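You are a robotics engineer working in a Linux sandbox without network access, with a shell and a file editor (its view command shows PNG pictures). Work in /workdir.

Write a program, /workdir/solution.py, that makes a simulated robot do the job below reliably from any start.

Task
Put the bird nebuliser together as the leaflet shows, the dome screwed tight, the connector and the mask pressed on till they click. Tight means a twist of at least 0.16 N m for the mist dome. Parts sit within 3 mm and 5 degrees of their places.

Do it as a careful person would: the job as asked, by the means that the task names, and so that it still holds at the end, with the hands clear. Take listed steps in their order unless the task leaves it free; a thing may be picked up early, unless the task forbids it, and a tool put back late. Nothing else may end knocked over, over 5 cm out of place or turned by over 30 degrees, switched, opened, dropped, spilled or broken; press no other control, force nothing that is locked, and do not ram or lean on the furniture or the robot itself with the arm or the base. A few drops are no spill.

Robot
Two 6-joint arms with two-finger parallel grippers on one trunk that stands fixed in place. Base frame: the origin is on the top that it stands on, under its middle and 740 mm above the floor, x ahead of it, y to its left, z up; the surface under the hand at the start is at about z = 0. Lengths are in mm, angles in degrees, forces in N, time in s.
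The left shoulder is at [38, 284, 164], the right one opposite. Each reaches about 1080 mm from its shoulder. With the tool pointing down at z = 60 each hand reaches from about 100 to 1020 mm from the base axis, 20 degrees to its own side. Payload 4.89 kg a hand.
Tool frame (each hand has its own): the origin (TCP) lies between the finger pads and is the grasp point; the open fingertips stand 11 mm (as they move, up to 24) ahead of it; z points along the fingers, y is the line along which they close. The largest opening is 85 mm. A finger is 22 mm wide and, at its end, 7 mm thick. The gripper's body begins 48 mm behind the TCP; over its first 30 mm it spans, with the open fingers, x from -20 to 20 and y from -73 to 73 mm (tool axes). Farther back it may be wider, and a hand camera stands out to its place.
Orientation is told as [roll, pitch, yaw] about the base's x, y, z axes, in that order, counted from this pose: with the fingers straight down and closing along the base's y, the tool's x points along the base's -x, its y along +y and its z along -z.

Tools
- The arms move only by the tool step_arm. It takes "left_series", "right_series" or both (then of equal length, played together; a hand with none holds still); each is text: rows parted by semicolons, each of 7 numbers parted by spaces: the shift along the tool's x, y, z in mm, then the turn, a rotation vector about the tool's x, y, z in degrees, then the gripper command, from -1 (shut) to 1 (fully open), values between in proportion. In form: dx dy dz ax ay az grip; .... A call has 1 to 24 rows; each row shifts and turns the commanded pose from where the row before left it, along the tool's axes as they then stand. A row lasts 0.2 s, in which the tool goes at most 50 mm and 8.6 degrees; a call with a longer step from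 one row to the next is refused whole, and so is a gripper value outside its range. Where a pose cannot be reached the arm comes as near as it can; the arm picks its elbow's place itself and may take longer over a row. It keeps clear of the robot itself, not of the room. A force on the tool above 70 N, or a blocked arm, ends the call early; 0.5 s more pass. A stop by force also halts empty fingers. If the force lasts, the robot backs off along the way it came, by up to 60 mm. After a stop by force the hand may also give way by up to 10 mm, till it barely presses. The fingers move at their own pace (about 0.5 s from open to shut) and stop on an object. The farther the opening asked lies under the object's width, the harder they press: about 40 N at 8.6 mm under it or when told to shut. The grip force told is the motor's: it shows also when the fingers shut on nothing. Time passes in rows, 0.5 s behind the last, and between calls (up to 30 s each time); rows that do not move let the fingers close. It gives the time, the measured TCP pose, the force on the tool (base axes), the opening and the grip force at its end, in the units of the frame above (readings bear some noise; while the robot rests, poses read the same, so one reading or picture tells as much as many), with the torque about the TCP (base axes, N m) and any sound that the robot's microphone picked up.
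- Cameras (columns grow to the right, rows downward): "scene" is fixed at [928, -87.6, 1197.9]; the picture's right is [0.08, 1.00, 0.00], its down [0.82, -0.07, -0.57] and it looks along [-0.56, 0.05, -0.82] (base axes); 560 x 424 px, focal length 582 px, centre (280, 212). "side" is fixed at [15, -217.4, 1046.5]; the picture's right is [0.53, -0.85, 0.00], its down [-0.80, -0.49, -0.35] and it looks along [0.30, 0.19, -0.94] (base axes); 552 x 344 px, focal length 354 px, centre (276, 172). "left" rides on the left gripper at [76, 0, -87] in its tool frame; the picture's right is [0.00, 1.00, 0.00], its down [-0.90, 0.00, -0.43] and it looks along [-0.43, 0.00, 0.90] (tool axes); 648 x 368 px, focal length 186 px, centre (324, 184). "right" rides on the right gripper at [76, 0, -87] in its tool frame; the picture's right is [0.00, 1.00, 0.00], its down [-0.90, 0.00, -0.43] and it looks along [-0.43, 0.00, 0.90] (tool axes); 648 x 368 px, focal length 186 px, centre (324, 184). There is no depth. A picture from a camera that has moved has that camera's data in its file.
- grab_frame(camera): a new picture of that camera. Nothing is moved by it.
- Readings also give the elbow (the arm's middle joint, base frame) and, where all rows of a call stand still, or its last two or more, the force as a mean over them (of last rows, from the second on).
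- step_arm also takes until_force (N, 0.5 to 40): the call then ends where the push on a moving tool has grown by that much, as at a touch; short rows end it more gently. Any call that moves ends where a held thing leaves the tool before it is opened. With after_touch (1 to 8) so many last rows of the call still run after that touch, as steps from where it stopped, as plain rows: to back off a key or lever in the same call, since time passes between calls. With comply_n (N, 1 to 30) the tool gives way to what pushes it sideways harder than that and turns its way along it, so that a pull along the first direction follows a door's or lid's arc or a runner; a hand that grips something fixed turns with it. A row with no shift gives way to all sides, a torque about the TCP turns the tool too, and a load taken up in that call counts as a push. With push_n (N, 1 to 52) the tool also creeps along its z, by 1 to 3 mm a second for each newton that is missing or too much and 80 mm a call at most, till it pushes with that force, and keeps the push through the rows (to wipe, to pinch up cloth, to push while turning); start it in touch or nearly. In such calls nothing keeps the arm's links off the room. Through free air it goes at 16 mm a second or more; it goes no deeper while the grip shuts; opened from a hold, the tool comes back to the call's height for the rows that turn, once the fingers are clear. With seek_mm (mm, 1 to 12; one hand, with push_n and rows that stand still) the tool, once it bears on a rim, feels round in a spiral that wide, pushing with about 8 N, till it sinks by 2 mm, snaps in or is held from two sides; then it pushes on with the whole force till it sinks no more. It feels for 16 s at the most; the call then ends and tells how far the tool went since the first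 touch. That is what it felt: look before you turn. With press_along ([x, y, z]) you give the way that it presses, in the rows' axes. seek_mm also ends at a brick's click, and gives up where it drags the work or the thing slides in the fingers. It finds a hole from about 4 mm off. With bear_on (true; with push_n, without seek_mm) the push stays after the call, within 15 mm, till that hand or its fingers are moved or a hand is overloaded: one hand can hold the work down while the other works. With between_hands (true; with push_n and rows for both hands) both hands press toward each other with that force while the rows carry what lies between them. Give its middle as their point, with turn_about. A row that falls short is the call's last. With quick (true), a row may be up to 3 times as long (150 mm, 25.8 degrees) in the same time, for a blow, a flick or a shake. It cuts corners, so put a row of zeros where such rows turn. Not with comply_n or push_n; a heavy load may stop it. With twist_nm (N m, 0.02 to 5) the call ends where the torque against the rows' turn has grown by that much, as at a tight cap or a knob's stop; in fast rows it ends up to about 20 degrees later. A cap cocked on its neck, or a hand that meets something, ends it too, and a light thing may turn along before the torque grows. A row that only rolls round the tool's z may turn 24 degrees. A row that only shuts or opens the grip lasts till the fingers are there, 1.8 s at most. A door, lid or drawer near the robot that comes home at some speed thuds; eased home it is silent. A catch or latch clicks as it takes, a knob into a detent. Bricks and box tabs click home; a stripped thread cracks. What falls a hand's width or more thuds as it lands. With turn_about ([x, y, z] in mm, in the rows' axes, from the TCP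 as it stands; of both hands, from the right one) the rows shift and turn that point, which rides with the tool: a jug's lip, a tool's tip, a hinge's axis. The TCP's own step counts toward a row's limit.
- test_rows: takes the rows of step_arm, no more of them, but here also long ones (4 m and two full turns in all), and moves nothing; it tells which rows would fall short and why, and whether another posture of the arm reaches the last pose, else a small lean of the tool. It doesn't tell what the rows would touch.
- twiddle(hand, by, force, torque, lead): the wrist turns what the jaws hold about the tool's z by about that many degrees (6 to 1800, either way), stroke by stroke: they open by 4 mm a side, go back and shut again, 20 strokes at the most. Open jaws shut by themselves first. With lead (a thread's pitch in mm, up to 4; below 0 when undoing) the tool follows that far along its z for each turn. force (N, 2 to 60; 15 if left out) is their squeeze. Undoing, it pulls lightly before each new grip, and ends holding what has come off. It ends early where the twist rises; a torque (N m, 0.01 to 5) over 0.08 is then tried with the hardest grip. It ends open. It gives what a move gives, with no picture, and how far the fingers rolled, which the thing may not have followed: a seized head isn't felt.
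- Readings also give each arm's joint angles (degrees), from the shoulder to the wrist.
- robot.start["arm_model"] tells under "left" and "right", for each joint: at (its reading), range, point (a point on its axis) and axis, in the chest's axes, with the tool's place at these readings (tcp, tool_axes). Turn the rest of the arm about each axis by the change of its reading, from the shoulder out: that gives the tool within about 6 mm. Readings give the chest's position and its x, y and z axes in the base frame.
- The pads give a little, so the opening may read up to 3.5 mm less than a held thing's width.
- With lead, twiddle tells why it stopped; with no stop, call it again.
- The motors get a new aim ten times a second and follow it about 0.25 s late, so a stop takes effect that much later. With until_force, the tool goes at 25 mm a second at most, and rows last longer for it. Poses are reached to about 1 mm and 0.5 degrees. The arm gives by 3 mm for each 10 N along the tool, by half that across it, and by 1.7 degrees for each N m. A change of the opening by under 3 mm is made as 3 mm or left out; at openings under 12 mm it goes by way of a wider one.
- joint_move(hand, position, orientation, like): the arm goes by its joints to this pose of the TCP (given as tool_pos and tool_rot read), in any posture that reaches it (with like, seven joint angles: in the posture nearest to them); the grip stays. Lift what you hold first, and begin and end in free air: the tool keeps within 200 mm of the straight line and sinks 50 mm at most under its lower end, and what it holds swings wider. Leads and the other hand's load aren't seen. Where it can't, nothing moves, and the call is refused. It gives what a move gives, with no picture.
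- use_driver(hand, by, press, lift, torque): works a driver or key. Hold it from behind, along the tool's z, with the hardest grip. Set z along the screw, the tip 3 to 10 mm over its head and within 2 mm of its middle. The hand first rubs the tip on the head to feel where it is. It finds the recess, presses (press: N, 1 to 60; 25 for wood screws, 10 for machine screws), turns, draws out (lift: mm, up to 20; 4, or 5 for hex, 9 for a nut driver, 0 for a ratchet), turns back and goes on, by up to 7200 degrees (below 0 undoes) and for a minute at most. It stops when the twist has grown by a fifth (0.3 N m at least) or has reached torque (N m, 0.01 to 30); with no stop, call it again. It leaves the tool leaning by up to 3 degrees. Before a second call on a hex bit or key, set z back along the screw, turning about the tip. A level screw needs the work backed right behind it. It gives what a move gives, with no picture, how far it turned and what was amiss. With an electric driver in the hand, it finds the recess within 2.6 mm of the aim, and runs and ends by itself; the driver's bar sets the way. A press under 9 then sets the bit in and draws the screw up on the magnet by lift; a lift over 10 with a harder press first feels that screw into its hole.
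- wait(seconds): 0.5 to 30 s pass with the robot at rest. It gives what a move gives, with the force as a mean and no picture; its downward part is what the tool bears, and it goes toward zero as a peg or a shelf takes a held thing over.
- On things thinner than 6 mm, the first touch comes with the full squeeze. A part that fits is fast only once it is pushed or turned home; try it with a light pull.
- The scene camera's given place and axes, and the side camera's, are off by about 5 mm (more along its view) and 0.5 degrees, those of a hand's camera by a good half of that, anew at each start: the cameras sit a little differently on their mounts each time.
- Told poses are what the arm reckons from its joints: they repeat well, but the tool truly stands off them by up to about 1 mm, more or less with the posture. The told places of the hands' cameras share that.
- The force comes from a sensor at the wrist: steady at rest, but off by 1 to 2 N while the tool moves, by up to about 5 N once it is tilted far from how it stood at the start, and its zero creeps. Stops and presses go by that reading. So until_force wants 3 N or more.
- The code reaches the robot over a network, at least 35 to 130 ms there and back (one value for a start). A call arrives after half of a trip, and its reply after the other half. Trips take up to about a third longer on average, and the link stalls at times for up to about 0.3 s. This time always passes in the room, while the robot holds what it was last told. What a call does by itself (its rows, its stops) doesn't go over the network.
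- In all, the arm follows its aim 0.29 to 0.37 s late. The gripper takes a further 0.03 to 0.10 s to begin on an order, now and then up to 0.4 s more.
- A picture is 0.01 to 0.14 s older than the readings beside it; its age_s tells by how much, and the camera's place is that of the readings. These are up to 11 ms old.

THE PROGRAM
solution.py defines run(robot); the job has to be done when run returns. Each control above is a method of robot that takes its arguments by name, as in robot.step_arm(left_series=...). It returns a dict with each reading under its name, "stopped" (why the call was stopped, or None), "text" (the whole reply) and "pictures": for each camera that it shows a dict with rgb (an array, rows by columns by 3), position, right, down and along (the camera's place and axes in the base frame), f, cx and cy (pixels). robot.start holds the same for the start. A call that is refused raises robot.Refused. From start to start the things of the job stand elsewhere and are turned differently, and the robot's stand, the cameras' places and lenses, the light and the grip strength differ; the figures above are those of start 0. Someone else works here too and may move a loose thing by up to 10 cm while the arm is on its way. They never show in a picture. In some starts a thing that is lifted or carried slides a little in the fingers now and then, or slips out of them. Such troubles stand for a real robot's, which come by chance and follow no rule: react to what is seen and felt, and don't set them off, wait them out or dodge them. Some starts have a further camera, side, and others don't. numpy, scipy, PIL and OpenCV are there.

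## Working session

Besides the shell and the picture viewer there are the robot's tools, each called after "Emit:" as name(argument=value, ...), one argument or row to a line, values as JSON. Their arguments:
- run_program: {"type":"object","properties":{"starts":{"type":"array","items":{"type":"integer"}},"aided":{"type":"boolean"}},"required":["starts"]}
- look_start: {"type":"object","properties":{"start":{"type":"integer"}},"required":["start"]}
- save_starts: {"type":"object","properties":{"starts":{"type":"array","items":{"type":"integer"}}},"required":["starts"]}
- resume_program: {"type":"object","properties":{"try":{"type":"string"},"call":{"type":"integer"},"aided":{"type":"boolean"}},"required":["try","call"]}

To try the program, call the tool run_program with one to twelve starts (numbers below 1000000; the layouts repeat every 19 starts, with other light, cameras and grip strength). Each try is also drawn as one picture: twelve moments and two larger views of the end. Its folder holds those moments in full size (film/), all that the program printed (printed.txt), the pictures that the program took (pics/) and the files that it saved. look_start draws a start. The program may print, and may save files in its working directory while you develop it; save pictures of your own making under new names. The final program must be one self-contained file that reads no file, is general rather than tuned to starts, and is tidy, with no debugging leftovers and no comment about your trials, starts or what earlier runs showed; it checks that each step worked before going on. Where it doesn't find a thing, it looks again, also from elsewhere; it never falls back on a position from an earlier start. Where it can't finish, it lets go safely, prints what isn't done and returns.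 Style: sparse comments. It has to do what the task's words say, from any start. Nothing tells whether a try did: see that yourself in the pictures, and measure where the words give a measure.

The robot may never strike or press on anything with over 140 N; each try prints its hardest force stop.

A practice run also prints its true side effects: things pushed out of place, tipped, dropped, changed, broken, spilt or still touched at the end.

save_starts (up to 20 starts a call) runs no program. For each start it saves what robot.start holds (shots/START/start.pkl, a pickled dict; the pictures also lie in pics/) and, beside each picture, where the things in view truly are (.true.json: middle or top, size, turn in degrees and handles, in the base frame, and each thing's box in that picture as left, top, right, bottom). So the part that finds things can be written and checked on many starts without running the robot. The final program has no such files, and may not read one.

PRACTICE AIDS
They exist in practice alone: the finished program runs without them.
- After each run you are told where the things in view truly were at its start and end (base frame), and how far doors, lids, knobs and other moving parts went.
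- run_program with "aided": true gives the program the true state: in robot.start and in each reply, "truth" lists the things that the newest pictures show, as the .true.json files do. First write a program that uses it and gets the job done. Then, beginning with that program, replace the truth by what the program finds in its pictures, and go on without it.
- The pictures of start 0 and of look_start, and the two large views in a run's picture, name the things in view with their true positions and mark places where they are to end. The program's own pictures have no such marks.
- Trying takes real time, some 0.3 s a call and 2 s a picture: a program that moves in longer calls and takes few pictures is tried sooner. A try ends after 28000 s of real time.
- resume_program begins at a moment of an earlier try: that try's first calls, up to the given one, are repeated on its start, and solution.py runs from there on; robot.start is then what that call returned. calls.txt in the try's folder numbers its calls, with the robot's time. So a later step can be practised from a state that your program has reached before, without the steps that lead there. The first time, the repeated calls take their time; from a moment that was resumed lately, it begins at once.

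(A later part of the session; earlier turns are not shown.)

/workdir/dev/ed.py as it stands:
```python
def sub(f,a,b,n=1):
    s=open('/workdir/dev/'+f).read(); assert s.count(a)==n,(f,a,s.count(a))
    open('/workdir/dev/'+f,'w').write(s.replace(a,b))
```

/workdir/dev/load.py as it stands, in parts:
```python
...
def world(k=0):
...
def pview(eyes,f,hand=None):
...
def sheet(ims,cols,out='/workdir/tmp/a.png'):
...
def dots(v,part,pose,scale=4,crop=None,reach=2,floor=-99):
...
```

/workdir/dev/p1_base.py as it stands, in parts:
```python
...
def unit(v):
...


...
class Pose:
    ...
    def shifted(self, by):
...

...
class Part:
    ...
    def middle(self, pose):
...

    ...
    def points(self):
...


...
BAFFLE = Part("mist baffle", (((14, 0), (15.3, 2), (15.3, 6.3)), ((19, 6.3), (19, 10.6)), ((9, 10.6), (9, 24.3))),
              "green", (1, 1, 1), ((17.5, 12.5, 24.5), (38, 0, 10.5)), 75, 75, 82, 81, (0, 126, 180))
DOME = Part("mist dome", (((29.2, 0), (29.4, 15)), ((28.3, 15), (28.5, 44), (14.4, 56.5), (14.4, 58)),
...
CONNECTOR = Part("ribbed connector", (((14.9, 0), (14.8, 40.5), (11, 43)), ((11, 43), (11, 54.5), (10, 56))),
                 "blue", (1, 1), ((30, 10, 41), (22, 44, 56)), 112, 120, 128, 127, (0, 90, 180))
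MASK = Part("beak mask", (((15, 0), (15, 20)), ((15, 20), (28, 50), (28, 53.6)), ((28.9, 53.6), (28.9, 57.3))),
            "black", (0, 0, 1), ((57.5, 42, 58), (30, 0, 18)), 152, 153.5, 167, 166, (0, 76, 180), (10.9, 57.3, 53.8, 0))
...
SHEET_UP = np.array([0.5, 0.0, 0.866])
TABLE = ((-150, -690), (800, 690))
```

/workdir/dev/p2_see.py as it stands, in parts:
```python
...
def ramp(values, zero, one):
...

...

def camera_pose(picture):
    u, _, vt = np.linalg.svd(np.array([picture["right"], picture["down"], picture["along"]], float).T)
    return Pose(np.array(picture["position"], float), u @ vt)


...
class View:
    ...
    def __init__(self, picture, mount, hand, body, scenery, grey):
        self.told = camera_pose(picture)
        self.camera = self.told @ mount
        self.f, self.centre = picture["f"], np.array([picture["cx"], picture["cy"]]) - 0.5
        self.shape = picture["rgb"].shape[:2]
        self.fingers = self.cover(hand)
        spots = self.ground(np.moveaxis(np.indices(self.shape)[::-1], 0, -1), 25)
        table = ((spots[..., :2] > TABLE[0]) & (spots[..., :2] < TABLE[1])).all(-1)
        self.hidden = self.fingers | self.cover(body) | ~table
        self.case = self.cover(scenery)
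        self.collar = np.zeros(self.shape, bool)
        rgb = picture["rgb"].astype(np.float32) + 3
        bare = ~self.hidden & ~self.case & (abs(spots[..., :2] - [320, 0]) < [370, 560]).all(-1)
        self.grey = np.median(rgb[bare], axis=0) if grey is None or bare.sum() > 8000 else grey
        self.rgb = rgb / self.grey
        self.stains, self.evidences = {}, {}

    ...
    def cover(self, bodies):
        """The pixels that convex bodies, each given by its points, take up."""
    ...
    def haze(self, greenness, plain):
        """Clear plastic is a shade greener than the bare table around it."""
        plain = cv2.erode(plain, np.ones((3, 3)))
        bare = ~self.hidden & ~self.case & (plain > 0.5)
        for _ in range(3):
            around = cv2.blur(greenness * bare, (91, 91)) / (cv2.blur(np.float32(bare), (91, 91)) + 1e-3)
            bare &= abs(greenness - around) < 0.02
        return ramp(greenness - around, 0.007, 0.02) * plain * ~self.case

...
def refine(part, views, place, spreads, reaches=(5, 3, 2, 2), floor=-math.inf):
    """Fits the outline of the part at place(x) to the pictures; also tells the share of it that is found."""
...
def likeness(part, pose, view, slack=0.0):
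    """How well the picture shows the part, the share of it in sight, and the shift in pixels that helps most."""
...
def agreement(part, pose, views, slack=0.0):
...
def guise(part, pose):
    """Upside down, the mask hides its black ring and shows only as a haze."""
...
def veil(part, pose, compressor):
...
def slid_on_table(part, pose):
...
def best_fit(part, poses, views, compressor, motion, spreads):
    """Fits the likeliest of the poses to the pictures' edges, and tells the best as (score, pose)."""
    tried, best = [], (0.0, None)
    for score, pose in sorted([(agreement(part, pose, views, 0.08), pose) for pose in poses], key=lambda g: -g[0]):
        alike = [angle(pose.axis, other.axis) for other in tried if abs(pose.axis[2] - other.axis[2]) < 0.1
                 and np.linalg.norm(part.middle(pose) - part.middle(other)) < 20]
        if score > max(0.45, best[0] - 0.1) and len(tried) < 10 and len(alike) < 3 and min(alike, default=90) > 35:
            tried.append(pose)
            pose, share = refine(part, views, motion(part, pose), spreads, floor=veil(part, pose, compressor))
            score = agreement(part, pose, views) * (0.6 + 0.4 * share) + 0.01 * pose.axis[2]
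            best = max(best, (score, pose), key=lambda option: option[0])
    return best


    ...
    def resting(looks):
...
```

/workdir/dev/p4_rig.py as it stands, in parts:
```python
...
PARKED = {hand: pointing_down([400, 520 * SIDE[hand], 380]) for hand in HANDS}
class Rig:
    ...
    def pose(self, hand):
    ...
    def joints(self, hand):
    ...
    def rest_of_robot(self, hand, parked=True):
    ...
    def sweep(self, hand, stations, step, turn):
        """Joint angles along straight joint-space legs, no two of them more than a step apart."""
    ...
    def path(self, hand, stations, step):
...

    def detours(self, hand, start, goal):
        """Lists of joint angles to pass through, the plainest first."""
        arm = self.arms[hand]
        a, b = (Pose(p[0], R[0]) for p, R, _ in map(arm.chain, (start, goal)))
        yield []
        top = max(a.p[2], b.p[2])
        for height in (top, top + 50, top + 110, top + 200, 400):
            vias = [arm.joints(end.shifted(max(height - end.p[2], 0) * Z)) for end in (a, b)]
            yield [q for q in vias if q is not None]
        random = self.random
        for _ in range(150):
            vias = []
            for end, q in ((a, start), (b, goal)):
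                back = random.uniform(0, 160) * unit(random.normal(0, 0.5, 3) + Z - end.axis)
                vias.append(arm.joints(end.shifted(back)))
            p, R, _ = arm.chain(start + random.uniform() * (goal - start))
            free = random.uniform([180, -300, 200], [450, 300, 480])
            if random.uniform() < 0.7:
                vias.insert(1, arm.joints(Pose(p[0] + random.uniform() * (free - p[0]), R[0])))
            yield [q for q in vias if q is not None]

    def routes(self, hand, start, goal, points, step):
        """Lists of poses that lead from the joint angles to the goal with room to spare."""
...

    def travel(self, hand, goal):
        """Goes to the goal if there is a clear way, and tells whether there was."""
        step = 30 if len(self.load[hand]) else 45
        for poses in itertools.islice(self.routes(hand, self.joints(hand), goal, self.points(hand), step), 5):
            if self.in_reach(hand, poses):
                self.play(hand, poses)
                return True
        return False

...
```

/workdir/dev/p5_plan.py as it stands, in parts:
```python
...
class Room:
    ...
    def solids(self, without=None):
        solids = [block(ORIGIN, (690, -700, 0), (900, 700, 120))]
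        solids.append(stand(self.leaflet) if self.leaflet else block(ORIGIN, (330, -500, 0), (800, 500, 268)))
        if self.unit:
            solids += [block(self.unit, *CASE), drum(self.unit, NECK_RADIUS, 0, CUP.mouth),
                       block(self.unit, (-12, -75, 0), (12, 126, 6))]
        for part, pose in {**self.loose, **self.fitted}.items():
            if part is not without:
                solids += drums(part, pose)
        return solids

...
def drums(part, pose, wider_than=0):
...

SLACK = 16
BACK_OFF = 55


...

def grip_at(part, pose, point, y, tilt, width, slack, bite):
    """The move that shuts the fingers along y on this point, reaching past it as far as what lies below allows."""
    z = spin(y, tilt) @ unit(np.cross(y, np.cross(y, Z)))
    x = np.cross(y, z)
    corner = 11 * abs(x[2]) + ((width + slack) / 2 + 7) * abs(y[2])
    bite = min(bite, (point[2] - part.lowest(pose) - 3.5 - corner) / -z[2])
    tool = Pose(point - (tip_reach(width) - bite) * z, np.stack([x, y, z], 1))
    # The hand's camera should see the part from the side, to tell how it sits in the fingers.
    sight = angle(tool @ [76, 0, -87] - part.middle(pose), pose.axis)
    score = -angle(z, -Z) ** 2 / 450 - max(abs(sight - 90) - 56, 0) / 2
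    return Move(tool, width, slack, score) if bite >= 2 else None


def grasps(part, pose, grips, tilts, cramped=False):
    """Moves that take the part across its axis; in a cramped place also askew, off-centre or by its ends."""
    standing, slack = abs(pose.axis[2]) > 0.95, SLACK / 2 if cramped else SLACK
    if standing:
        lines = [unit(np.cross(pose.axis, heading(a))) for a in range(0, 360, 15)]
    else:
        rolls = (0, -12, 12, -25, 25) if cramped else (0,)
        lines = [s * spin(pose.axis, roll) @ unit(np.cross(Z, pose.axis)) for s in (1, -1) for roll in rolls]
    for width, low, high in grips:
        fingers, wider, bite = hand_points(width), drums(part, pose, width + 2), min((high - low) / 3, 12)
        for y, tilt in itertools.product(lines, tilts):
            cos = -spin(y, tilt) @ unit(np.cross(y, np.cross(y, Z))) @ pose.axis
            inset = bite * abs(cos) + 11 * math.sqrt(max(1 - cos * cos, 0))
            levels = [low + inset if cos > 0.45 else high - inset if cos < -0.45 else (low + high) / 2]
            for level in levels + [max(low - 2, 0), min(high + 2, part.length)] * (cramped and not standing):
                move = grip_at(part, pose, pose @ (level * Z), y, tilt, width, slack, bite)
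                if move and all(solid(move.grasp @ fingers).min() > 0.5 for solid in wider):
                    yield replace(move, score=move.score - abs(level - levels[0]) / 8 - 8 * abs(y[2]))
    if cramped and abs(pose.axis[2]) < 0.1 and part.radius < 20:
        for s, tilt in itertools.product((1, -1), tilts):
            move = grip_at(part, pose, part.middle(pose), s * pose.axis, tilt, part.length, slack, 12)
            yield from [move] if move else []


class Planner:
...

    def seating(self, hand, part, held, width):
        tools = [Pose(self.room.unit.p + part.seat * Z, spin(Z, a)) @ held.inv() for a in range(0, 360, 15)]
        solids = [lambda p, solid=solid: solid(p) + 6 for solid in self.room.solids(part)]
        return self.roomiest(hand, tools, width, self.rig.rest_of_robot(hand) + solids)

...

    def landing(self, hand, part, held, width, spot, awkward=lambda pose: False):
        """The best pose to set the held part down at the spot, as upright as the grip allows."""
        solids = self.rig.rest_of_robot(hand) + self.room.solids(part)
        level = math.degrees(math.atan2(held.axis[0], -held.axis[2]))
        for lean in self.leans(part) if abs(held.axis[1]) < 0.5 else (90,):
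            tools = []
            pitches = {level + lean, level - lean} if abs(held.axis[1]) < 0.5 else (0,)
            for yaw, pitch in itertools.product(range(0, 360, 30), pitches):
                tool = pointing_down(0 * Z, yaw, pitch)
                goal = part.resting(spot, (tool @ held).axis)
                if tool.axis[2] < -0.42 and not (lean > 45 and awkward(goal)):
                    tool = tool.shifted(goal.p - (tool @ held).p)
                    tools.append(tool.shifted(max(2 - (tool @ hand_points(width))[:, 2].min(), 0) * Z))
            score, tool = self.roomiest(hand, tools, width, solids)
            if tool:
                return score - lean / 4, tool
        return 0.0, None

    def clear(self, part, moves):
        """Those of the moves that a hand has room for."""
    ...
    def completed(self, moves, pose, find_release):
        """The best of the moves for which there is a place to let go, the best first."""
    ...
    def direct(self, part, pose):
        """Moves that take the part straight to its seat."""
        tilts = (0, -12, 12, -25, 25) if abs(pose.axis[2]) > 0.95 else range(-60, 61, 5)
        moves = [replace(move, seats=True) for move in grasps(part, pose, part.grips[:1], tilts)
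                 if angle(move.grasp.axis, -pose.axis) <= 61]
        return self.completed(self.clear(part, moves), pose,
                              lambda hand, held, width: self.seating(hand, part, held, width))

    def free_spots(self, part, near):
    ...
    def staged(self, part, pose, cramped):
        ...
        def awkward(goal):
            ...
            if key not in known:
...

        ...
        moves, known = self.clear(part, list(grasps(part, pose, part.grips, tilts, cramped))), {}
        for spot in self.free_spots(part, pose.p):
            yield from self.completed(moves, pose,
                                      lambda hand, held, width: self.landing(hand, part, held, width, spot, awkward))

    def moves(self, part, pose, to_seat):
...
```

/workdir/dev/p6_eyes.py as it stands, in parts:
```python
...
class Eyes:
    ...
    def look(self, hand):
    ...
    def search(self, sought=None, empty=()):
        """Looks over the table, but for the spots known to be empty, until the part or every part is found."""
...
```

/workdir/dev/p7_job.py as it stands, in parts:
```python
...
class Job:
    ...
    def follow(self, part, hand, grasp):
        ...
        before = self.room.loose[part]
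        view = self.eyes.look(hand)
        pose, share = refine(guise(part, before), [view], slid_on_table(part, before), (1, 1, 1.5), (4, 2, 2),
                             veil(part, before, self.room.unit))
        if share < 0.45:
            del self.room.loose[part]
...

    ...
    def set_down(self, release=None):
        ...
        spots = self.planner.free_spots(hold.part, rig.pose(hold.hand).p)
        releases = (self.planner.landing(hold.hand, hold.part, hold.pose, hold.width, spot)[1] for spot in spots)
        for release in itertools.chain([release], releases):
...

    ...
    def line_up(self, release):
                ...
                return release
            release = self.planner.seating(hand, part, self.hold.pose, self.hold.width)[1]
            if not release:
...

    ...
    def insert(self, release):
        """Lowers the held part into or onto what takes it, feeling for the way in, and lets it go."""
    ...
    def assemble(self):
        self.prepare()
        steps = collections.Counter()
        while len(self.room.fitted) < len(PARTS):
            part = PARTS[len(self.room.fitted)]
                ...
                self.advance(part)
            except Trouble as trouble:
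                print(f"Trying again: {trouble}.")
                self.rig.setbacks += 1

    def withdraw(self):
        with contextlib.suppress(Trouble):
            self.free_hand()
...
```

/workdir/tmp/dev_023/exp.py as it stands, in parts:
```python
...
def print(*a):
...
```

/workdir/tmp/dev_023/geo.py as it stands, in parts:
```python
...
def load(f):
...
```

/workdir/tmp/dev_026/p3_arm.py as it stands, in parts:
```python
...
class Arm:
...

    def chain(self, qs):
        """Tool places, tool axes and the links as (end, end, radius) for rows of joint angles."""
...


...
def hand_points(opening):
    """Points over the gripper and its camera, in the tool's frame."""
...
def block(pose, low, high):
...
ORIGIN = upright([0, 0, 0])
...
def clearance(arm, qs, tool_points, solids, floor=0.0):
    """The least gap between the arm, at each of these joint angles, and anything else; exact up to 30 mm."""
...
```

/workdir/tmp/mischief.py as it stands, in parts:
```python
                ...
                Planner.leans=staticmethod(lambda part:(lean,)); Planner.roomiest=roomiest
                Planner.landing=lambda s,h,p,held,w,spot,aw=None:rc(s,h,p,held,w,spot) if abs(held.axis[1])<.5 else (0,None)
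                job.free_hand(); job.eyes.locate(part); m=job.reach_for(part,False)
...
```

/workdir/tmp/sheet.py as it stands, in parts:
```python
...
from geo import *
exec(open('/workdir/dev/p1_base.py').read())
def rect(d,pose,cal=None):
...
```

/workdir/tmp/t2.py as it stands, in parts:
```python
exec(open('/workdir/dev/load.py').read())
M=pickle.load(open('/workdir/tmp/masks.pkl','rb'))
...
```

```bash
cd /workdir && cat > tmp/t.py <<'E'
import sys; sys.path.insert(0,'/workdir/dev')
from ed import sub
sub('p2_see.py','''            around = cv2.blur(greenness * bare, (91, 91)) / (cv2.blur(np.float32(bare), (91, 91)) + 1e-3)
            bare &= abs(greenness - around) < 0.02
        return ramp(greenness - around, 0.007, 0.02) * plain * ~self.case''','''            around = cv2.blur(greenness * bare, (181, 181)) / (cv2.blur(np.float32(bare), (181, 181)) + 1e-3)
            bare &= abs(greenness - around) < 0.012
        return ramp(greenness - around, 0.006, 0.018) * plain * ~self.case''')
sub('p1_base.py','TABLE = ((-150, -690), (800, 690))','TABLE = ((-150, -620), (690, 620))')
sub('p1_base.py','((17.5, 12.5, 24.5), (38, 0, 10.5))','((17.5, 12.5, 24.5), (38, -2, 18))')
sub('p2_see.py','''        table = ((spots[..., :2] > TABLE[0]) & (spots[..., :2] < TABLE[1])).all(-1)
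        self.hidden = self.fingers | self.cover(body) | ~table
''','''        self.hidden = self.fingers | self.cover(body) | ~over_table(spots, -40)
''')
sub('p2_see.py','''def camera_pose(picture):''','''def over_table(points, margin=0):
    return ((points[..., :2] - margin > TABLE[0]) & (points[..., :2] + margin < TABLE[1])).all(-1)


def camera_pose(picture):''')
sub('p2_see.py','''            best = max(best, (score, pose), key=lambda option: option[0])''','''            if score > best[0] and over_table(part.middle(pose)):
                best = score, pose''')
sub('p5_plan.py','''[block(ORIGIN, (690, -700, 0), (900, 700, 120))]''','''[block(ORIGIN, (690, -700, 0), (900, 700, 120)), block(ORIGIN, (740, -700, 0), (900, 700, 300))]''')
sub('p5_plan.py','''        fingers, wider, bite = hand_points(width), drums(part, pose, width + 2), min((high - low) / 3, 12)''','''        fingers, wider = hand_points(width), drums(part, pose, width + 2)''')
sub('p5_plan.py','''            inset = bite * abs(cos) + 11''','''            inset = BITE * abs(cos) + 11''')
sub('p5_plan.py','''y, tilt, width, slack, bite)
''','''y, tilt, width, slack)
''')
sub('p5_plan.py','''part.length, slack, 12)''','''part.length, slack)''')
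sub('p5_plan.py','''width, slack, bite):''','''width, slack):''')
sub('p5_plan.py','''    bite = min(bite, (point''','''    bite = min(BITE, (point''')
sub('p5_plan.py','''SLACK = 16
BACK_OFF = 55
''','''SLACK = 16      # how much wider than a part the fingers open
BITE = 11       # how far the fingertips reach past its axis
BACK_OFF = 55
''')
E
python3 tmp/t.py; python3 tmp/t2.py >/dev/null; grep -n -m1 "no clear way back" runs/028_start66/log.txt; n=$(grep -n -m1 "no clear way back" runs/028_start66/log.txt | cut -d: -f1); sed -n "$((n-30)),$((n+6))p" runs/028_start66/log.txt | cut -c1-260
```

```text
73:>>> mischief trouble the left hand has no clear way back [122s]
    identify ne cup 0.91 [291.19 196.39  16.  ] lean 0.0 dir 0 TRUE [290.0, 195.0, 16.0] tilt 0 yaw -48.0 z [0.0, 32.0] (2.4s)
    identify baffle 0.89 [ 287.96 -235.29   12.15] lean 0.0 dir 0 TRUE [287.0, -238.0, 13.0] tilt 0 yaw 120.0 z [0.0, 25.0] (1.7s)
    identify t dome 0.81 [  80.39 -127.67   29.4 ] lean 90.0 dir -122 TRUE [79.0, -130.0, 29.0] tilt 90 yaw -123.0 z [0.0, 57.0] (6.8s)
    identify nector 0.95 [132.9  219.89  14.9 ] lean 90.0 dir 5 TRUE [132.0, 218.0, 15.0] tilt 90 yaw 5.0 z [0.0, 30.0] (1.3s)
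    identify k mask 0.92 [ 446.95 -314.01   28.65] lean 0.0 dir 0 TRUE [446.0, -315.0, 30.0] tilt 0 yaw 164.0 z [0.0, 59.0] (8.1s)
#74 t84 step r  [400.1, -520.5, 378.8] [0.1, 0.1, 0.1] F [0.6, 0.0, -0.3] w 85.3 0.1  
#76 t86 step l  [178.1, 193.2, 105.9] [0.0, 9.9, -30.1] F [0.4, -0.1, -0.2] w 85.3 0.1  
#78 pic v017 left
#80 t91 step l  [106.0, 173.6, 106.1] [0.0, 10.0, -120.5] F [-0.2, 0.4, -0.7] w 85.3 0.1  
#82 pic v018 left
    identify baffle 0.00 None TRUE [287.0, -238.0, 13.0] tilt 0 yaw 120.0 z [0.0, 25.0] (0.0s)
    identify nector 0.98 [132.09 218.67  14.9 ] lean 90.0 dir 5 TRUE [132.0, 218.0, 15.0] tilt 90 yaw 5.0 z [0.0, 30.0] (0.4s)
    identify k mask 0.50 [175.19  85.2   22.01] lean 76.0 dir -5 TRUE [446.0, -315.0, 30.0] tilt 0 yaw 164.0 z [0.0, 59.0] (1.6s)
#84 t96 step l  [87.0, 200.2, 84.5] [-12.7, 19.7, -179.9] F [-0.9, 0.5, 0.0] w 38.4 0.1  
    reach_for left seats False w 30 score -55.2 grasp [105.36 212.43  34.09] [ 0.33  0.22 -0.92] release [125.12 171.41  57.55] [ 0.78  0.45 -0.42] (2.8s)
#87 pic v019 left
    follow nector 1.00 shift [ 0.45  0.17 -0.  ] [132.54 218.84  14.9 ] lean 90.0 dir 5 TRUE [132.0, 218.0, 15.0] tilt 90 yaw 5.0 z [0.0, 30.0]
#88 t98 step l  [91.2, 202.5, 76.0] [-12.7, 19.6, -179.7] F [-0.3, 0.4, -0.4] w 38.4 0.0  
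#89 t101 step l {'until_force': 6} [105.9, 212.9, 34.2] [-12.7, 19.6, -179.8] F [-0.5, 0.5, 0.0] w 38.4 0.1  
#91 pic v020 left
    follow nector 0.94 shift [ 0.55 -0.16  0.  ] [133.09 218.67  14.9 ] lean 90.0 dir 5 TRUE [132.0, 218.0, 15.0] tilt 90 yaw 5.0 z [0.0, 30.0]
#92 t103 step l  [105.9, 212.8, 34.3] [-12.6, 19.6, -179.7] F [-0.32, 0.46, 0.15] w 29.3 43.9  
#93 t105 step l  [105.6, 212.8, 90.4] [-12.6, 19.6, -179.7] F [-0.2, 0.2, -1.5] w 29.3 44.0  
#95 t110 step l  [75.8, 205.3, 148.3] [45.8, -39.5, -22.3] F [-1.2, 1.5, -1.6] w 29.3 43.8  
#96 t113 step l  [125.3, 171.8, 93.0] [-0.2, -64.8, 30.1] F [-1.9, 1.1, -1.2] w 29.3 43.8  
#98 t116 step l {'until_force': 5} [124.6, 171.7, 57.5] [-0.1, -64.9, 30.1] F [-0.9, 1.9, -0.3] w 29.3 43.9 UF 
#99 t117 step l  [124.6, 171.7, 57.4] [-0.1, -64.9, 30.1] F [-1.63, 1.47, -1.21] w 46.3 0.0  
#100 t119 step l  [81.3, 146.7, 80.7] [-0.1, -64.9, 30.1] F [-0.7, 1.1, -1.6] w 46.3 0.0  
>>> !!! turned ctor 175 [119s]
    travel NO WAY left [400. 520. 380.] [ 0.  0. -1.] (2.8s)
>>> mischief trouble the left hand has no clear way back [122s]
    travel NO WAY left [400. 520. 380.] [ 0.  0. -1.] (1.3s)
>>> mischief trouble the left hand has no clear way back [123s]
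    travel NO WAY left [400. 520. 380.] [ 0.  0. -1.] (1.1s)
>>> mischief trouble the left hand has no clear way back [124s]
    travel NO WAY left [400. 520. 380.] [ 0.  0. -1.] (1.2s)
>>> mischief trouble the left hand has no clear way back [126s]
```

```bash
cd /workdir && grep -n "BITE\|over_table\|181, 181\|^TABLE" dev/p*.py | cut -c1-170; cat > tmp/t3.py <<'E'
exec(open('/workdir/dev/load.py').read())
room,rig,eyes=world(); v=pview(eyes,'/workdir/runs/028_start66/v020.pkl')
st=dict(rig.state); st.update(left_tool_pos=[81.3,146.7,80.7],left_tool_rot=[-0.1,-64.9,30.1],left_grip_width=46.3); rig.state=st
room.loose[CONNECTOR]=CONNECTOR.resting([131,175],-Z)
arm=rig.arms['left']; q=rig.joints('left'); print(q, arm.joints(rig.pose('left')))
solids=rig.rest_of_robot('left',False)+room.solids(); pts=rig.points('left')
at=rig.pose('left')
for name,w in (('up',Z),('back',-at.axis),('x',X),('y',Y),('-y',-Y),('upx',unit(X+Z)),('up-y',unit(Z-Y)),('upy',unit(Z+Y))):
    qs=[arm.joints(at.shifted(d*w),limited=False) for d in range(0,260,20)]
    print(name,clearance(arm,qs,pts,solids).round(),[arm.joints(at.shifted(d*w)) is not None for d in range(0,260,60)])
t=time.time(); print(next(rig.routes('left',q,PARKED['left'],pts,45),None) is not None,time.time()-t)
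E
python3 tmp/t3.py
```

```text
dev/p1_base.py:170:TABLE = ((-150, -620), (690, 620))
dev/p2_see.py:12:def over_table(points, margin=0):
dev/p2_see.py:38:        self.hidden = self.fingers | self.cover(body) | ~over_table(spots, -40)
dev/p2_see.py:99:            around = cv2.blur(greenness * bare, (181, 181)) / (cv2.blur(np.float32(bare), (181, 181)) + 1e-3)
dev/p2_see.py:399:            if score > best[0] and over_table(part.middle(pose)):
dev/p5_plan.py:46:BITE = 11       # how far the fingertips reach past its axis
dev/p5_plan.py:67:    bite = min(BITE, (point[2] - part.lowest(pose) - 3.5 - corner) / -z[2])
dev/p5_plan.py:87:            inset = BITE * abs(cos) + 11 * math.sqrt(max(1 - cos * cos, 0))
[ 95.06  13.75 129.97  92.92 137.85 148.88] [ 95.06  13.75 129.97  92.92 137.85 148.88]
up [ 12.  13.  15.  12.   9.   7.   4.   2.  -1.  -2.  -5.  -8. -11.] [True, True, True, True, True]
back [ 12. -10. -31. -51. -54. -56. -59. -42. -33. -30. -23. -19. -12.] [True, True, True, True, True]
x [ 12.   6.  -2. -15. -24. -35. -34. -22.  -6.  12.  15.  -0. -14.] [True, True, True, True, True]
y [ 12.  19.  10.  11.  21.  25.   8. -11. -31. -51. -70. -86. -97.] [True, True, True, True, True]
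-y [ 12.  -3. -20. -36. -43. -52. -38. -19. -13. -13. -12.  -3.  -2.] [True, True, True, True, True]
upx [ 12.   8.   0. -10. -20. -28. -36. -34. -23.  -9.   6.  19.  21.] [True, True, True, True, True]
up-y [ 12.   2. -10. -20. -34. -48. -58. -51. -44. -33. -21. -16. -15.] [True, True, True, True, True]
upy [12. 23. 34. 46. 57. 58. 46. 34. 23. 12.  3. -2. -4.] [True, True, True, True, True]
False 0.7722671031951904
```

```bash
cd /workdir && cat > tmp/t.py <<'E'
import sys; sys.path.insert(0,'/workdir/dev')
from ed import sub
s=open('/workdir/dev/p4_rig.py').read()
a=s.index('    def detours('); b=s.index('    def travel(')
new='''    def detours(self, hand, start, goal, passable):
        """Lists of joint angles that may lead from the start to the goal, the plainest first."""
        arm, random = self.arms[hand], self.random
        yield [start, goal]
        ends = arm.tool(start), arm.tool(goal)
        top = max(end.p[2] for end in ends)
        for height in (top, top + 50, top + 110, top + 200, 400):
            vias = [arm.joints(end.shifted(max(height - end.p[2], 0) * Z)) for end in ends]
            yield [start, *(q for q in vias if q is not None), goal]
        # Clear legs branch out from both ends, up into the open, until two branches can be joined.
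        trees = [[start]], [[goal]]
        for side in (0, 1) * 150:
            branch, other = (trees[i][random.integers(len(trees[i]))] for i in (side, 1 - side))
            at = arm.tool(branch[-1])
            if random.uniform() < 0.5:
                tool = at.shifted(random.uniform(30, 160) * unit(random.normal(0, 0.7, 3) + Z - at.axis / 2))
            else:
                tool = arm.tool(branch[-1] + random.uniform(0, 0.7) * (other[-1] - branch[-1]))
                tool = tool.shifted(random.uniform() * (random.uniform([180, -300, 200], [450, 300, 480]) - tool.p))
            q = arm.joints(tool)
            if q is not None and tool.p[2] > min(at.p[2], 220) and len(branch) < 4 and passable([branch[-1], q]):
                trees[side].append(branch + [q])
                yield (branch + [q] + other[::-1])[::1 - 2 * side]

    def routes(self, hand, start, goal, points, step):
        """Lists of poses that lead from the joint angles to the goal with room to spare."""
        def passable(stations):
            qs = self.sweep(hand, stations, 16, 7)
            away = np.linalg.norm(arm.chain(qs)[0][:, None] - ends, axis=-1)
            needed = np.minimum((tight - 3 + 0.1 * away).min(1), 22)
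            return all((clearance(arm, qs[some], points, solids) >= needed[some]).all()
                       for some in (slice(0, None, 5), slice(None)))

        arm = self.arms[hand]
        end = arm.joints(goal)
        if end is None:
            return
        solids = self.rest_of_robot(hand, parked=False) + self.room.solids()
        tight, ends = clearance(arm, [start, end], points, solids), arm.chain([start, end])[0]
        for stations in filter(passable, self.detours(hand, start, end, passable)):
            yield self.path(hand, stations, step)

'''
open('/workdir/dev/p4_rig.py','w').write(s[:a]+new+s[b:])
sub('p3_arm.py','''    def chain(self, qs):''','''    def tool(self, q):
        p, R, _ = self.chain(q)
        return Pose(p[0], R[0])

    def chain(self, qs):''')
E
python3 tmp/t.py; cat >> tmp/t3.py <<'E'
for i in range(8):
    t=time.time(); r=list(itertools.islice(rig.routes('left',q,PARKED['left'],pts,45),1)); print([len(a) for a in r],'%.1f'%(time.time()-t))
E
python3 tmp/t3.py | tail -9; (time python3 dev/mc.py base > tmp/mc_base.txt) 2>&1 | grep real & (python3 dev/mc.py drop 3 > tmp/mc_drop.txt); wait; grep -c . tmp/mc_base.txt; grep -E "NO GRIP|LOOP|NOWAY|\*" tmp/mc_base.txt tmp/mc_drop.txt | cut -c1-220
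```

```text
True 1.034740686416626
[37] 0.9
[36] 1.1
[] 1.4
[] 1.3
[39] 0.6
[33] 1.1
[] 1.3
[34] 0.3
real	0m58.552s
95
tmp/mc_drop.txt:0 ffle [237.  -8.  14.] lean 126 dir 65 gap 15 NO GRIP
tmp/mc_drop.txt:4 mask [234.  28.  29.] lean 180 dir 90 gap 6 lS w30 s16 t0/0 v148 1.9s | lS w30 s16 t0/0 v148 1.5s | lS w30 s16 t0/0 v148 1.5s | lS w30 s16 t0/0 v148 1.7s | LOOP
tmp/mc_drop.txt:15 ffle [311. -23.  14.] lean 126 dir -179 gap 1 NO GRIP
tmp/mc_drop.txt:15 dome [232.  31.  28.] lean 122 dir -93 gap 6 NO GRIP
```

```bash
cd /workdir && cat > tmp/t.py <<'E'
import sys; sys.path.insert(0,'/workdir/dev')
from ed import sub
sub('p5_plan.py','''        for spot in self.free_spots(part, pose.p):
            yield from self.completed(moves, pose,
                                      lambda hand, held, width: self.landing(hand, part, held, width, spot, awkward))
''','''        found = [(move.score - 2 * rank, move) for rank, spot in enumerate(self.free_spots(part, pose.p))
                 for move in self.completed(moves, pose, functools.partial(self.landing, part, spot, awkward))]
        return [move for _, move in sorted(found, key=lambda option: -option[0])]
''')
sub('p5_plan.py','''    def landing(self, hand, part, held, width, spot, awkward=lambda pose: False):''','''    def landing(self, part, spot, awkward, hand, held, width):''')
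sub('p5_plan.py','''    def seating(self, hand, part, held, width):''','''    def seating(self, part, hand, held, width):''')
sub('p5_plan.py','''        return self.completed(self.clear(part, moves), pose,
                              lambda hand, held, width: self.seating(hand, part, held, width))''','''        return self.completed(self.clear(part, moves), pose, functools.partial(self.seating, part))''')
sub('p7_job.py','''        releases = (self.planner.landing(hold.hand, hold.part, hold.pose, hold.width, spot)[1] for spot in spots)''','''        releases = (self.planner.landing(hold.part, spot, lambda pose: False, hold.hand, hold.pose, hold.width)[1]
                    for spot in spots)''')
sub('p7_job.py','self.planner.seating(hand, part, ','self.planner.seating(part, hand, ')
s=open('/workdir/tmp/mischief.py').read().replace("lambda s,h,p,held,w,spot,aw=None:rc(s,h,p,held,w,spot) if","lambda s,p,spot,aw,h,held,w:rc(s,p,spot,lambda q:False,h,held,w) if"); open('/workdir/tmp/mischief.py','w').write(s)
E
python3 tmp/t.py; for k in 60 61 62 63 64 65 66 67 68 69 70 71; do grep -B2 "not where it was" runs/028_start$k/log.txt | grep -E "pic|follow" | cut -c1-200 | sed "s/^/$k /" | head -8; done
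```

```text
60     follow k mask 0.44 shift [ 0.23 -0.07  0.  ] [ 298.77 -297.94   22.01] lean 76.0 dir 3 TRUE [299.0, -297.0, 23.0] tilt 74 yaw 159.0 z [-16.0, 62.0]
60     follow k mask 0.41 shift [-0.02 -0.    0.  ] [ 298.43 -297.95   22.01] lean 76.0 dir 3 TRUE [299.0, -297.0, 23.0] tilt 74 yaw 159.0 z [-16.0, 62.0]
61     follow baffle 0.00 shift [0. 0. 0.] [392.28 -67.09  12.15] lean 0.0 dir 0
61     follow baffle 0.44 shift [ 0.76 -0.69  0.  ] [ 462.22 -346.2    14.46] lean 126.0 dir -83 TRUE [461.0, -345.0, 14.0] tilt 127 yaw -45.0 z [-14.0, 42.0]
61     follow baffle 0.08 shift [-0.43 -0.24  0.  ] [ 461.61 -345.97   14.46] lean 126.0 dir -86 TRUE [461.0, -345.0, 14.0] tilt 127 yaw -45.0 z [-14.0, 42.0]
62     follow ne cup 0.00 shift [0. 0. 0.] [397.35 252.76  16.  ] lean 0.0 dir 0 TRUE [446.0, 192.0, 16.0] tilt 0 yaw 137.0 z [0.0, 32.0]
63     follow baffle 0.32 shift [-0.21  0.08  0.  ] [ 320.1  -160.15   14.46] lean 126.0 dir 151 TRUE [321.0, -160.0, 14.0] tilt 127 yaw -125.0 z [-11.0, 39.0]
65     follow nector 0.00 shift [0. 0. 0.] [434.46 173.3   14.9 ] lean 90.0 dir 173 TRUE [422.0, 251.0, 15.0] tilt 90 yaw -99.0 z [0.0, 30.0]
67     follow ne cup 0.00 shift [0. 0. 0.] [425.82 147.2   16.  ] lean 0.0 dir 0 TRUE [419.0, 82.0, 16.0] tilt 0 yaw -84.0 z [0.0, 32.0]
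69     follow baffle 0.30 shift [ 0.73 -0.06  0.  ] [ 464.17 -186.12   14.46] lean 126.0 dir -50 TRUE [463.0, -186.0, 14.0] tilt 127 yaw 145.0 z [-11.0, 39.0]
```

```bash
cd /workdir && cat > tmp/t1.py <<'E'
exec(open('/workdir/dev/load.py').read())
import re
room,rig,eyes=world(); ims=[]
for k in (60,61,63,69):
    L=open('/workdir/runs/028_start%d/log.txt'%k).read().split('\n'); pic=None
    for l in L:
        m=re.search(r'pic (v\d+)',l)
        if m: pic=m.group(1)
        m=re.match(r'\s+follow (k mask|baffle) (\S+) .* lean (76|126)',l)
        if m and float(m.group(2))<0.6:
            part=MASK if 'mask' in m.group(1) else BAFFLE
            v=pview(eyes,'/workdir/runs/028_start%d/%s.pkl'%(k,pic)); p=room.loose[part]; print(k,pic,m.group(2),likeness(part,p,v))
            ims.append(dots(v,part,p,scale=3))
sheet(ims[:9],3)
E
python3 tmp/t1.py
```

```text
60 v062 0.44 (0.9311721920967102, 0.9995627403259277, array([0, 0]))
60 v066 0.41 (0.9331346154212952, 0.9995697736740112, array([0, 0]))
60 v070 0.45 (0.9200950264930725, 0.9994550943374634, array([0, 0]))
61 v051 0.44 (0.9391116499900818, 0.9990509748458862, array([0, 0]))
61 v055 0.50 (0.9364009499549866, 0.9990502595901489, array([0, 0]))
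61 v056 0.08 (0.9408006072044373, 0.9438238739967346, array([0, 0]))
63 v061 0.55 (0.9321473836898804, 0.9945021271705627, array([0, 0]))
63 v062 0.32 (0.8941993713378906, 0.8817711472511292, array([0, 0]))
63 v071 0.50 (0.8957247138023376, 0.8772091269493103, array([0, 0]))
63 v098 0.53 (0.8792877197265625, 0.9996287822723389, array([0, 0]))
69 v050 0.30 (0.931780993938446, 0.9025190472602844, array([0, 0]))
```

View /workdir/tmp/a.png

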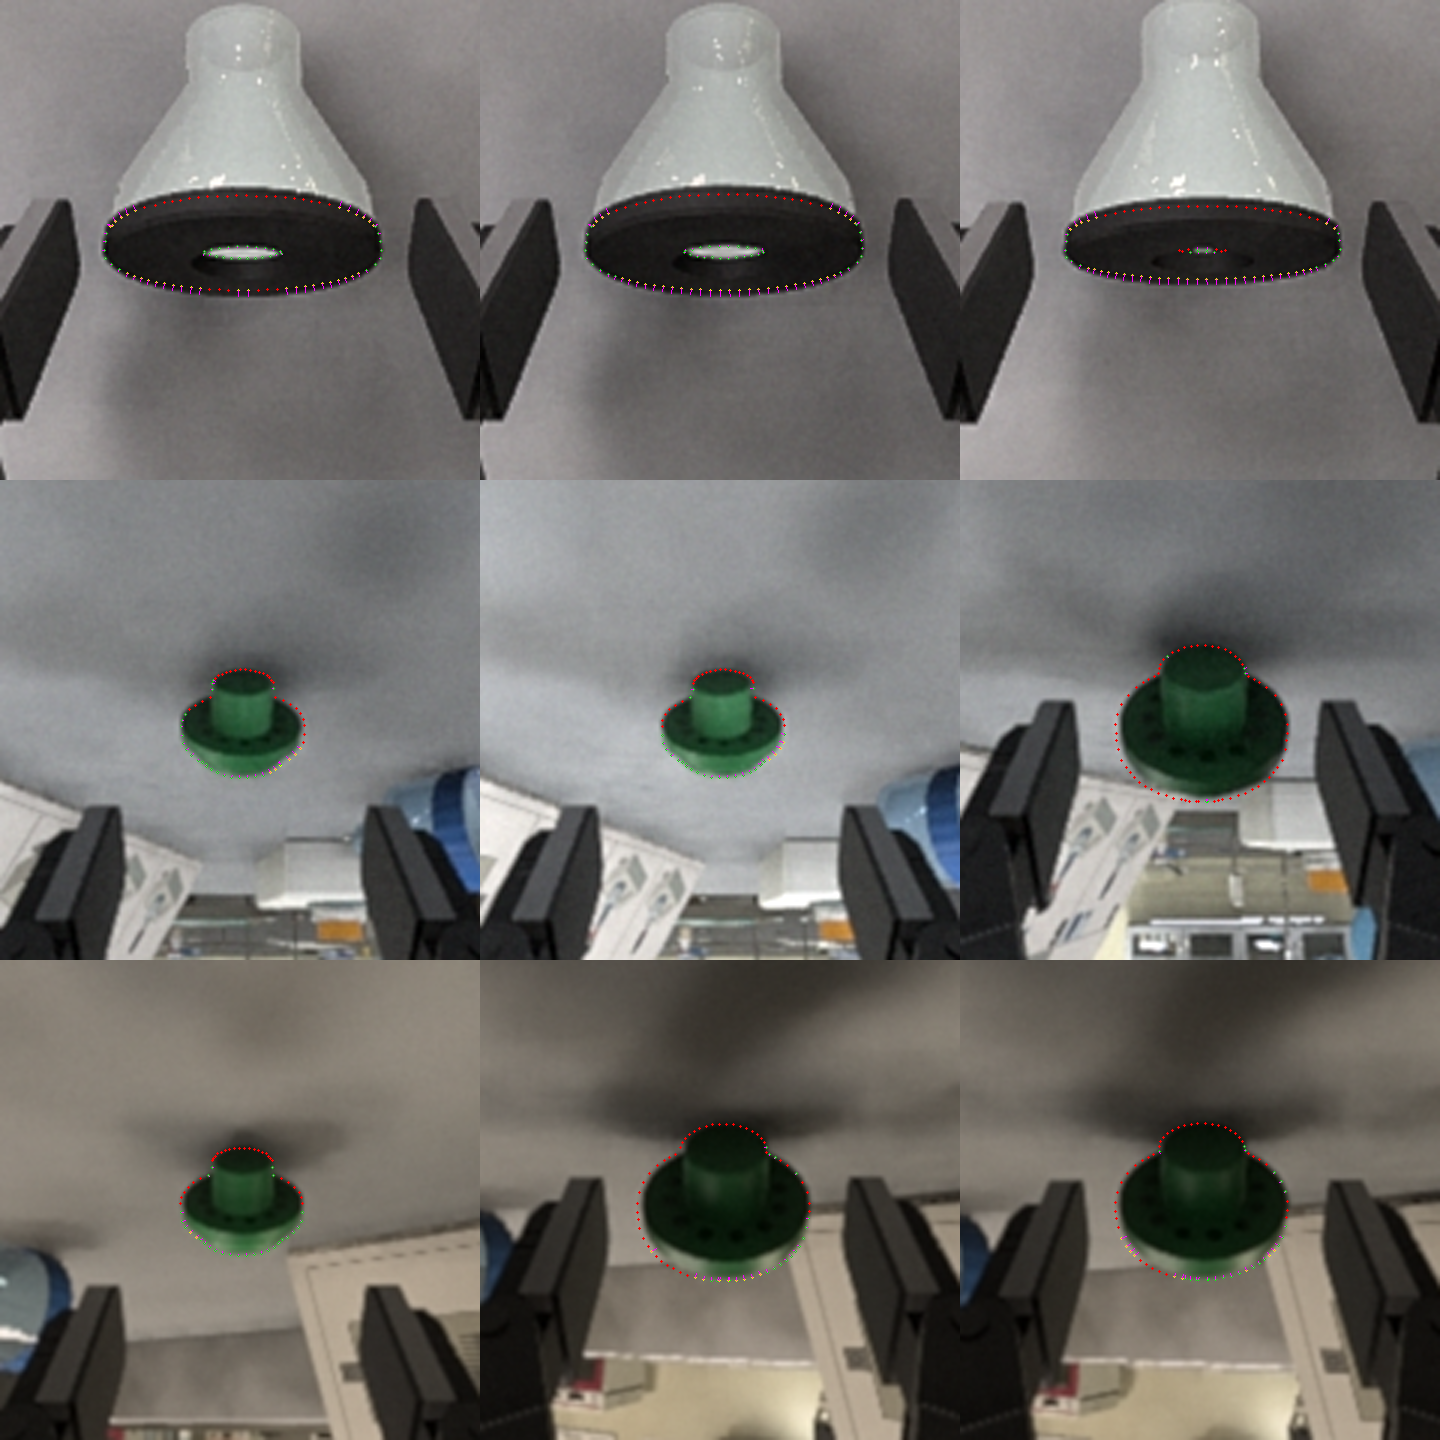

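```bash
cd /workdir && cat > tmp/t.py <<'E'
import sys; sys.path.insert(0,'/workdir/dev')
from ed import sub
sub('p7_job.py','''        view = self.eyes.look(hand)
        pose, share = refine(guise(part, before), [view], slid_on_table(part, before), (1, 1, 1.5), (4, 2, 2),
                             veil(part, before, self.room.unit))
        if share < 0.45:''','''        view, looks = self.eyes.look(hand), guise(part, before)
        pose, share = refine(looks, [view], slid_on_table(part, before), (1, 1, 1.5), (4, 2, 2),
                             veil(part, before, self.room.unit))
        if share < 0.45 and agreement(looks, pose, [view]) < 0.85:''')
sub('p7_job.py','''        steps = collections.Counter()
''','''        steps, troubles = collections.Counter(), collections.Counter()
''')
sub('p7_job.py','''            except Trouble as trouble:
                print(f"Trying again: {trouble}.")
''','''            except Trouble as trouble:
                troubles[part, str(trouble)] += 1
                if troubles[part, str(trouble)] > 5:
                    raise
                print(f"Trying again: {trouble}.")
''')
E
python3 tmp/t.py; grep -B14 -A3 "does not click" runs/028_start71/log.txt | cut -c1-230
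```

```text
#507 t722 step l  [337.6, 61.6, 164.2] [0.1, -29.1, -170.2] F [-0.02, 2.43, 0.87] w 45.9 0.1  
#508 t724 step l  [363.5, 65.7, 212.9] [0.1, -29.1, -170.2] F [-0.9, 2.3, 0.7] w 45.9 0.1  
#510 t729 step l  [328.6, 59.2, 223.3] [-0.1, 0.1, -30.0] F [0.3, 1.0, -0.7] w 0.0 34.1  
#511 t730 step l  [329.0, 59.3, 205.3] [-0.1, 0.1, -30.0] F [0.3, 0.9, -0.3] w 0.0 34.6  
#512 t732 step l {'until_force': 6} [328.7, 58.7, 203.0] [-0.1, 0.1, -30.0] F [0.7, 1.0, -0.6] w 0.0 34.2 UF 
#513 t733 step l {'push_n': 14} [328.5, 59.3, 198.6] [-0.1, 0.0, -30.0] F [-0.04, 0.67, 6.73] w 0.0 35.1  
#514 t734 step l {'push_n': 22} [328.5, 59.0, 197.6] [-0.2, -0.1, -30.0] F [-1.28, 0.96, 17.79] w 0.0 35.0  
#515 t736 step l {'push_n': 30} [328.5, 58.8, 197.5] [-0.2, -0.1, -30.0] F [-2.82, 1.48, 27.32] w 0.0 34.6  
#516 t737 step l {'push_n': 38} [328.4, 58.5, 197.3] [-0.3, -0.1, -30.1] F [-4.68, 2.54, 36.41] w 0.0 34.7  
#517 t738 step l {'push_n': 45} [328.5, 58.8, 197.2] [-0.3, 0.0, -30.0] F [-7.92, 2.38, 43.21] w 0.0 35.2  
#518 t740 step l {'push_n': 52} [328.7, 58.3, 197.1] [-0.3, 0.0, -30.1] F [-8.02, 3.8, 50.2] w 0.0 34.9  
#519 t741 step l {'push_n': 52} [328.7, 58.3, 197.0] [-0.4, 0.0, -30.1] F [-9.73, 3.07, 51.85] w 0.0 35.0  
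#520 t743 step l  [328.2, 60.1, 230.9] [0.1, -0.2, -30.1] F [0.2, 1.0, -0.6] w 0.0 34.6  
#521 t744 step l  [329.5, 58.4, 252.2] [-0.4, 0.0, -30.1] F [0.3, 0.9, -1.0] w 0.0 34.4  
>>> Trying again: the ribbed connector does not click. [755s]
#522 t745 step l  [329.4, 58.3, 252.1] [-0.4, 0.1, -30.1] F [0.31, 1.02, -1.16] w 85.1 0.1  
#524 t747 step l  [325.1, 61.8, 255.0] [0.0, -21.8, -29.6] F [0.2, -0.5, -0.6] w 85.1 0.0  
#526 pic v090 left
```

```bash
cd /workdir; grep -n "troubles\[" dev/p7_job.py; n=$(grep -n -m1 "does not click" runs/028_start71/log.txt | cut -d: -f1); sed -n "$((n-30)),$((n-15))p;$((n+3)),$((n+32))p" runs/028_start71/log.txt | cut -c1-220
```

```text
333:                troubles[part, str(trouble)] += 1
334:                if troubles[part, str(trouble)] > 5:
#492 pic v087 left
    follow nector 0.99 shift [-0.21 -0.26  0.  ] [101.92 246.75  14.9 ] lean 90.0 dir 2 TRUE [102.0, 247.0, 15.0] tilt 90 yaw -88.0 z [-3.0, 33.0]
#493 t704 step l  [154.3, 248.7, 46.9] [0.4, 60.0, 2.0] F [-1.1, 3.1, 2.0] w 46.5 0.1  
#494 t706 step l {'until_force': 6} [116.1, 247.6, 24.4] [0.3, 60.0, 2.5] F [-0.8, 2.7, 2.2] w 46.5 0.1  
#496 pic v088 left
    follow nector 0.89 shift [-0.45 -0.16  0.  ] [101.47 246.59  14.9 ] lean 90.0 dir 2 TRUE [102.0, 247.0, 15.0] tilt 90 yaw -88.0 z [-3.0, 33.0]
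#497 t708 step l  [116.1, 247.6, 24.5] [0.4, 60.0, 2.5] F [-0.6, 2.78, 2.51] w 29.1 45.0  
#498 t710 step l  [116.3, 248.2, 79.7] [0.4, 60.0, 2.5] F [-1.3, 2.9, 1.3] w 29.1 44.8  
#500 t716 step l  [340.2, 53.6, 209.4] [-10.7, -30.6, -151.7] F [-0.1, 2.5, 1.2] w 28.8 44.6  
#501 t717 step l  [337.7, 62.3, 187.3] [0.1, -30.1, -169.8] F [0.0, 1.4, 1.4] w 28.8 44.5  
#503 pic v089 left
    in_hand nector moved [-0.79 -0.85 -1.12] turn -0.8 share 0.88 -> [328.84  61.09 173.69] lean 0.9 dir 14 TRUE [331.0, 61.0, 174.0] tilt 7 yaw 25.0 z [144.0, 204.0] (0.0s)
#505 t719 step l  [337.9, 61.0, 177.4] [0.2, -29.1, -170.2] F [-0.3, 2.1, 1.5] w 28.8 44.6  
    level 135.6 (0.0s)
#506 t721 step l {'until_force': 5} [337.6, 61.4, 163.1] [0.1, -29.1, -170.2] F [0.7, 3.2, -0.8] w 28.8 45.0 UF 
    level 121.3 (0.0s)
#526 pic v090 left
#528 t752 step l  [327.8, -31.9, 201.9] [-0.2, 40.0, -90.1] F [-0.5, 0.8, -3.2] w 85.1 0.1  
#530 pic v091 left
    identify nector 0.87 [331.34  60.34 145.22] lean 5.9 dir -4 TRUE [330.0, 60.0, 145.0] tilt 6 yaw 25.0 z [115.0, 174.0] (1.3s)
#532 t758 step l  [334.7, 55.8, 206.5] [-4.4, 0.2, -134.9] F [0.4, 0.2, -0.9] w 46.5 0.1  
    reach_for left seats True w 30 score 19.7 grasp [331.35  59.67 151.35] [-0.06  0.06 -1.  ] release [328.08  59.31 145.73] [-0.05  0.05 -1.  ] (4.5s)
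#535 pic v092 left
    follow nector 1.00 shift [-0.44  0.53  0.  ] [330.91  60.87 145.22] lean 5.9 dir -3 TRUE [330.0, 60.0, 145.0] tilt 6 yaw 25.0 z [115.0, 174.0]
#536 t760 step l  [333.3, 57.4, 197.0] [-4.4, 0.2, -134.8] F [0.1, 0.6, -0.6] w 46.5 0.0  
#537 t762 step l {'until_force': 6} [331.0, 60.2, 151.5] [-4.4, -0.3, -134.9] F [-0.2, 1.0, -0.2] w 46.5 0.1  
#539 pic v093 left
    follow nector 0.98 shift [0.52 0.77 0.  ] [331.43  61.64 145.22] lean 5.9 dir -2 TRUE [330.0, 60.0, 145.0] tilt 6 yaw 25.0 z [115.0, 174.0]
#540 t765 step l  [331.2, 59.9, 151.8] [-4.3, -0.3, -134.9] F [0.25, 0.42, -0.2] w 29.7 44.7  
#541 t766 step l  [331.0, 60.1, 207.4] [-4.3, -0.3, -134.9] F [0.4, 0.6, -1.0] w 29.7 44.8  
#543 t770 step l  [330.0, 58.2, 178.6] [0.0, 3.6, -46.3] F [0.7, 1.3, -0.6] w 29.7 45.4  
#545 pic v094 left
    in_hand nector moved [-0.86 -0.92  0.18] turn -0.4 share 1.00 -> [328.55  58.55 171.49] lean 0.4 dir 145 TRUE [329.0, 58.0, 171.0] tilt 0 yaw 113.0 z [143.0, 199.0] (0.0s)
#547 t772 step l  [329.8, 59.7, 170.2] [0.1, 4.2, -46.3] F [0.1, 1.1, -0.3] w 29.7 44.7  
    level 135.1 (0.0s)
#548 t774 step l {'until_force': 5} [329.4, 59.5, 157.6] [0.1, 4.2, -46.3] F [0.1, 0.8, -1.7] w 29.7 44.8 UF 
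    level 122.5 (0.0s)
#549 t775 step l {'until_force': 8} [329.4, 59.4, 157.1] [0.1, 4.2, -46.3] F [0.1, 1.3, -1.4] w 29.7 44.8 UF 
    level 122.0 (0.0s)
#550 t776 step l  [329.4, 59.5, 158.3] [0.1, 4.2, -46.3] F [0.12, 1.08, -0.57] w 46.5 0.0  
#551 t778 step l  [332.5, 56.7, 213.3] [0.1, 4.2, -46.3] F [0.3, 0.7, -0.9] w 46.5 0.1  
#553 t780 step l  [328.8, 59.8, 223.7] [-0.1, 0.1, -29.8] F [0.9, 0.4, -0.6] w 0.0 36.2  
#554 t780 step l  [328.8, 60.0, 205.1] [-0.1, 0.1, -29.9] F [0.1, 0.8, -0.4] w 0.0 36.0  
#555 t782 step l {'until_force': 6} [328.6, 60.2, 202.4] [-0.1, 0.1, -29.9] F [0.4, 0.4, 0.6] w 0.0 34.6 UF 
#556 t783 step l {'push_n': 14} [328.5, 60.1, 198.2] [-0.1, 0.1, -29.9] F [-0.53, 1.28, 6.9] w 0.0 34.6  
#557 t784 step l {'push_n': 22} [329.1, 59.3, 196.7] [-0.2, 0.1, -29.9] F [-1.56, 2.02, 16.16] w 0.0 35.1  
```

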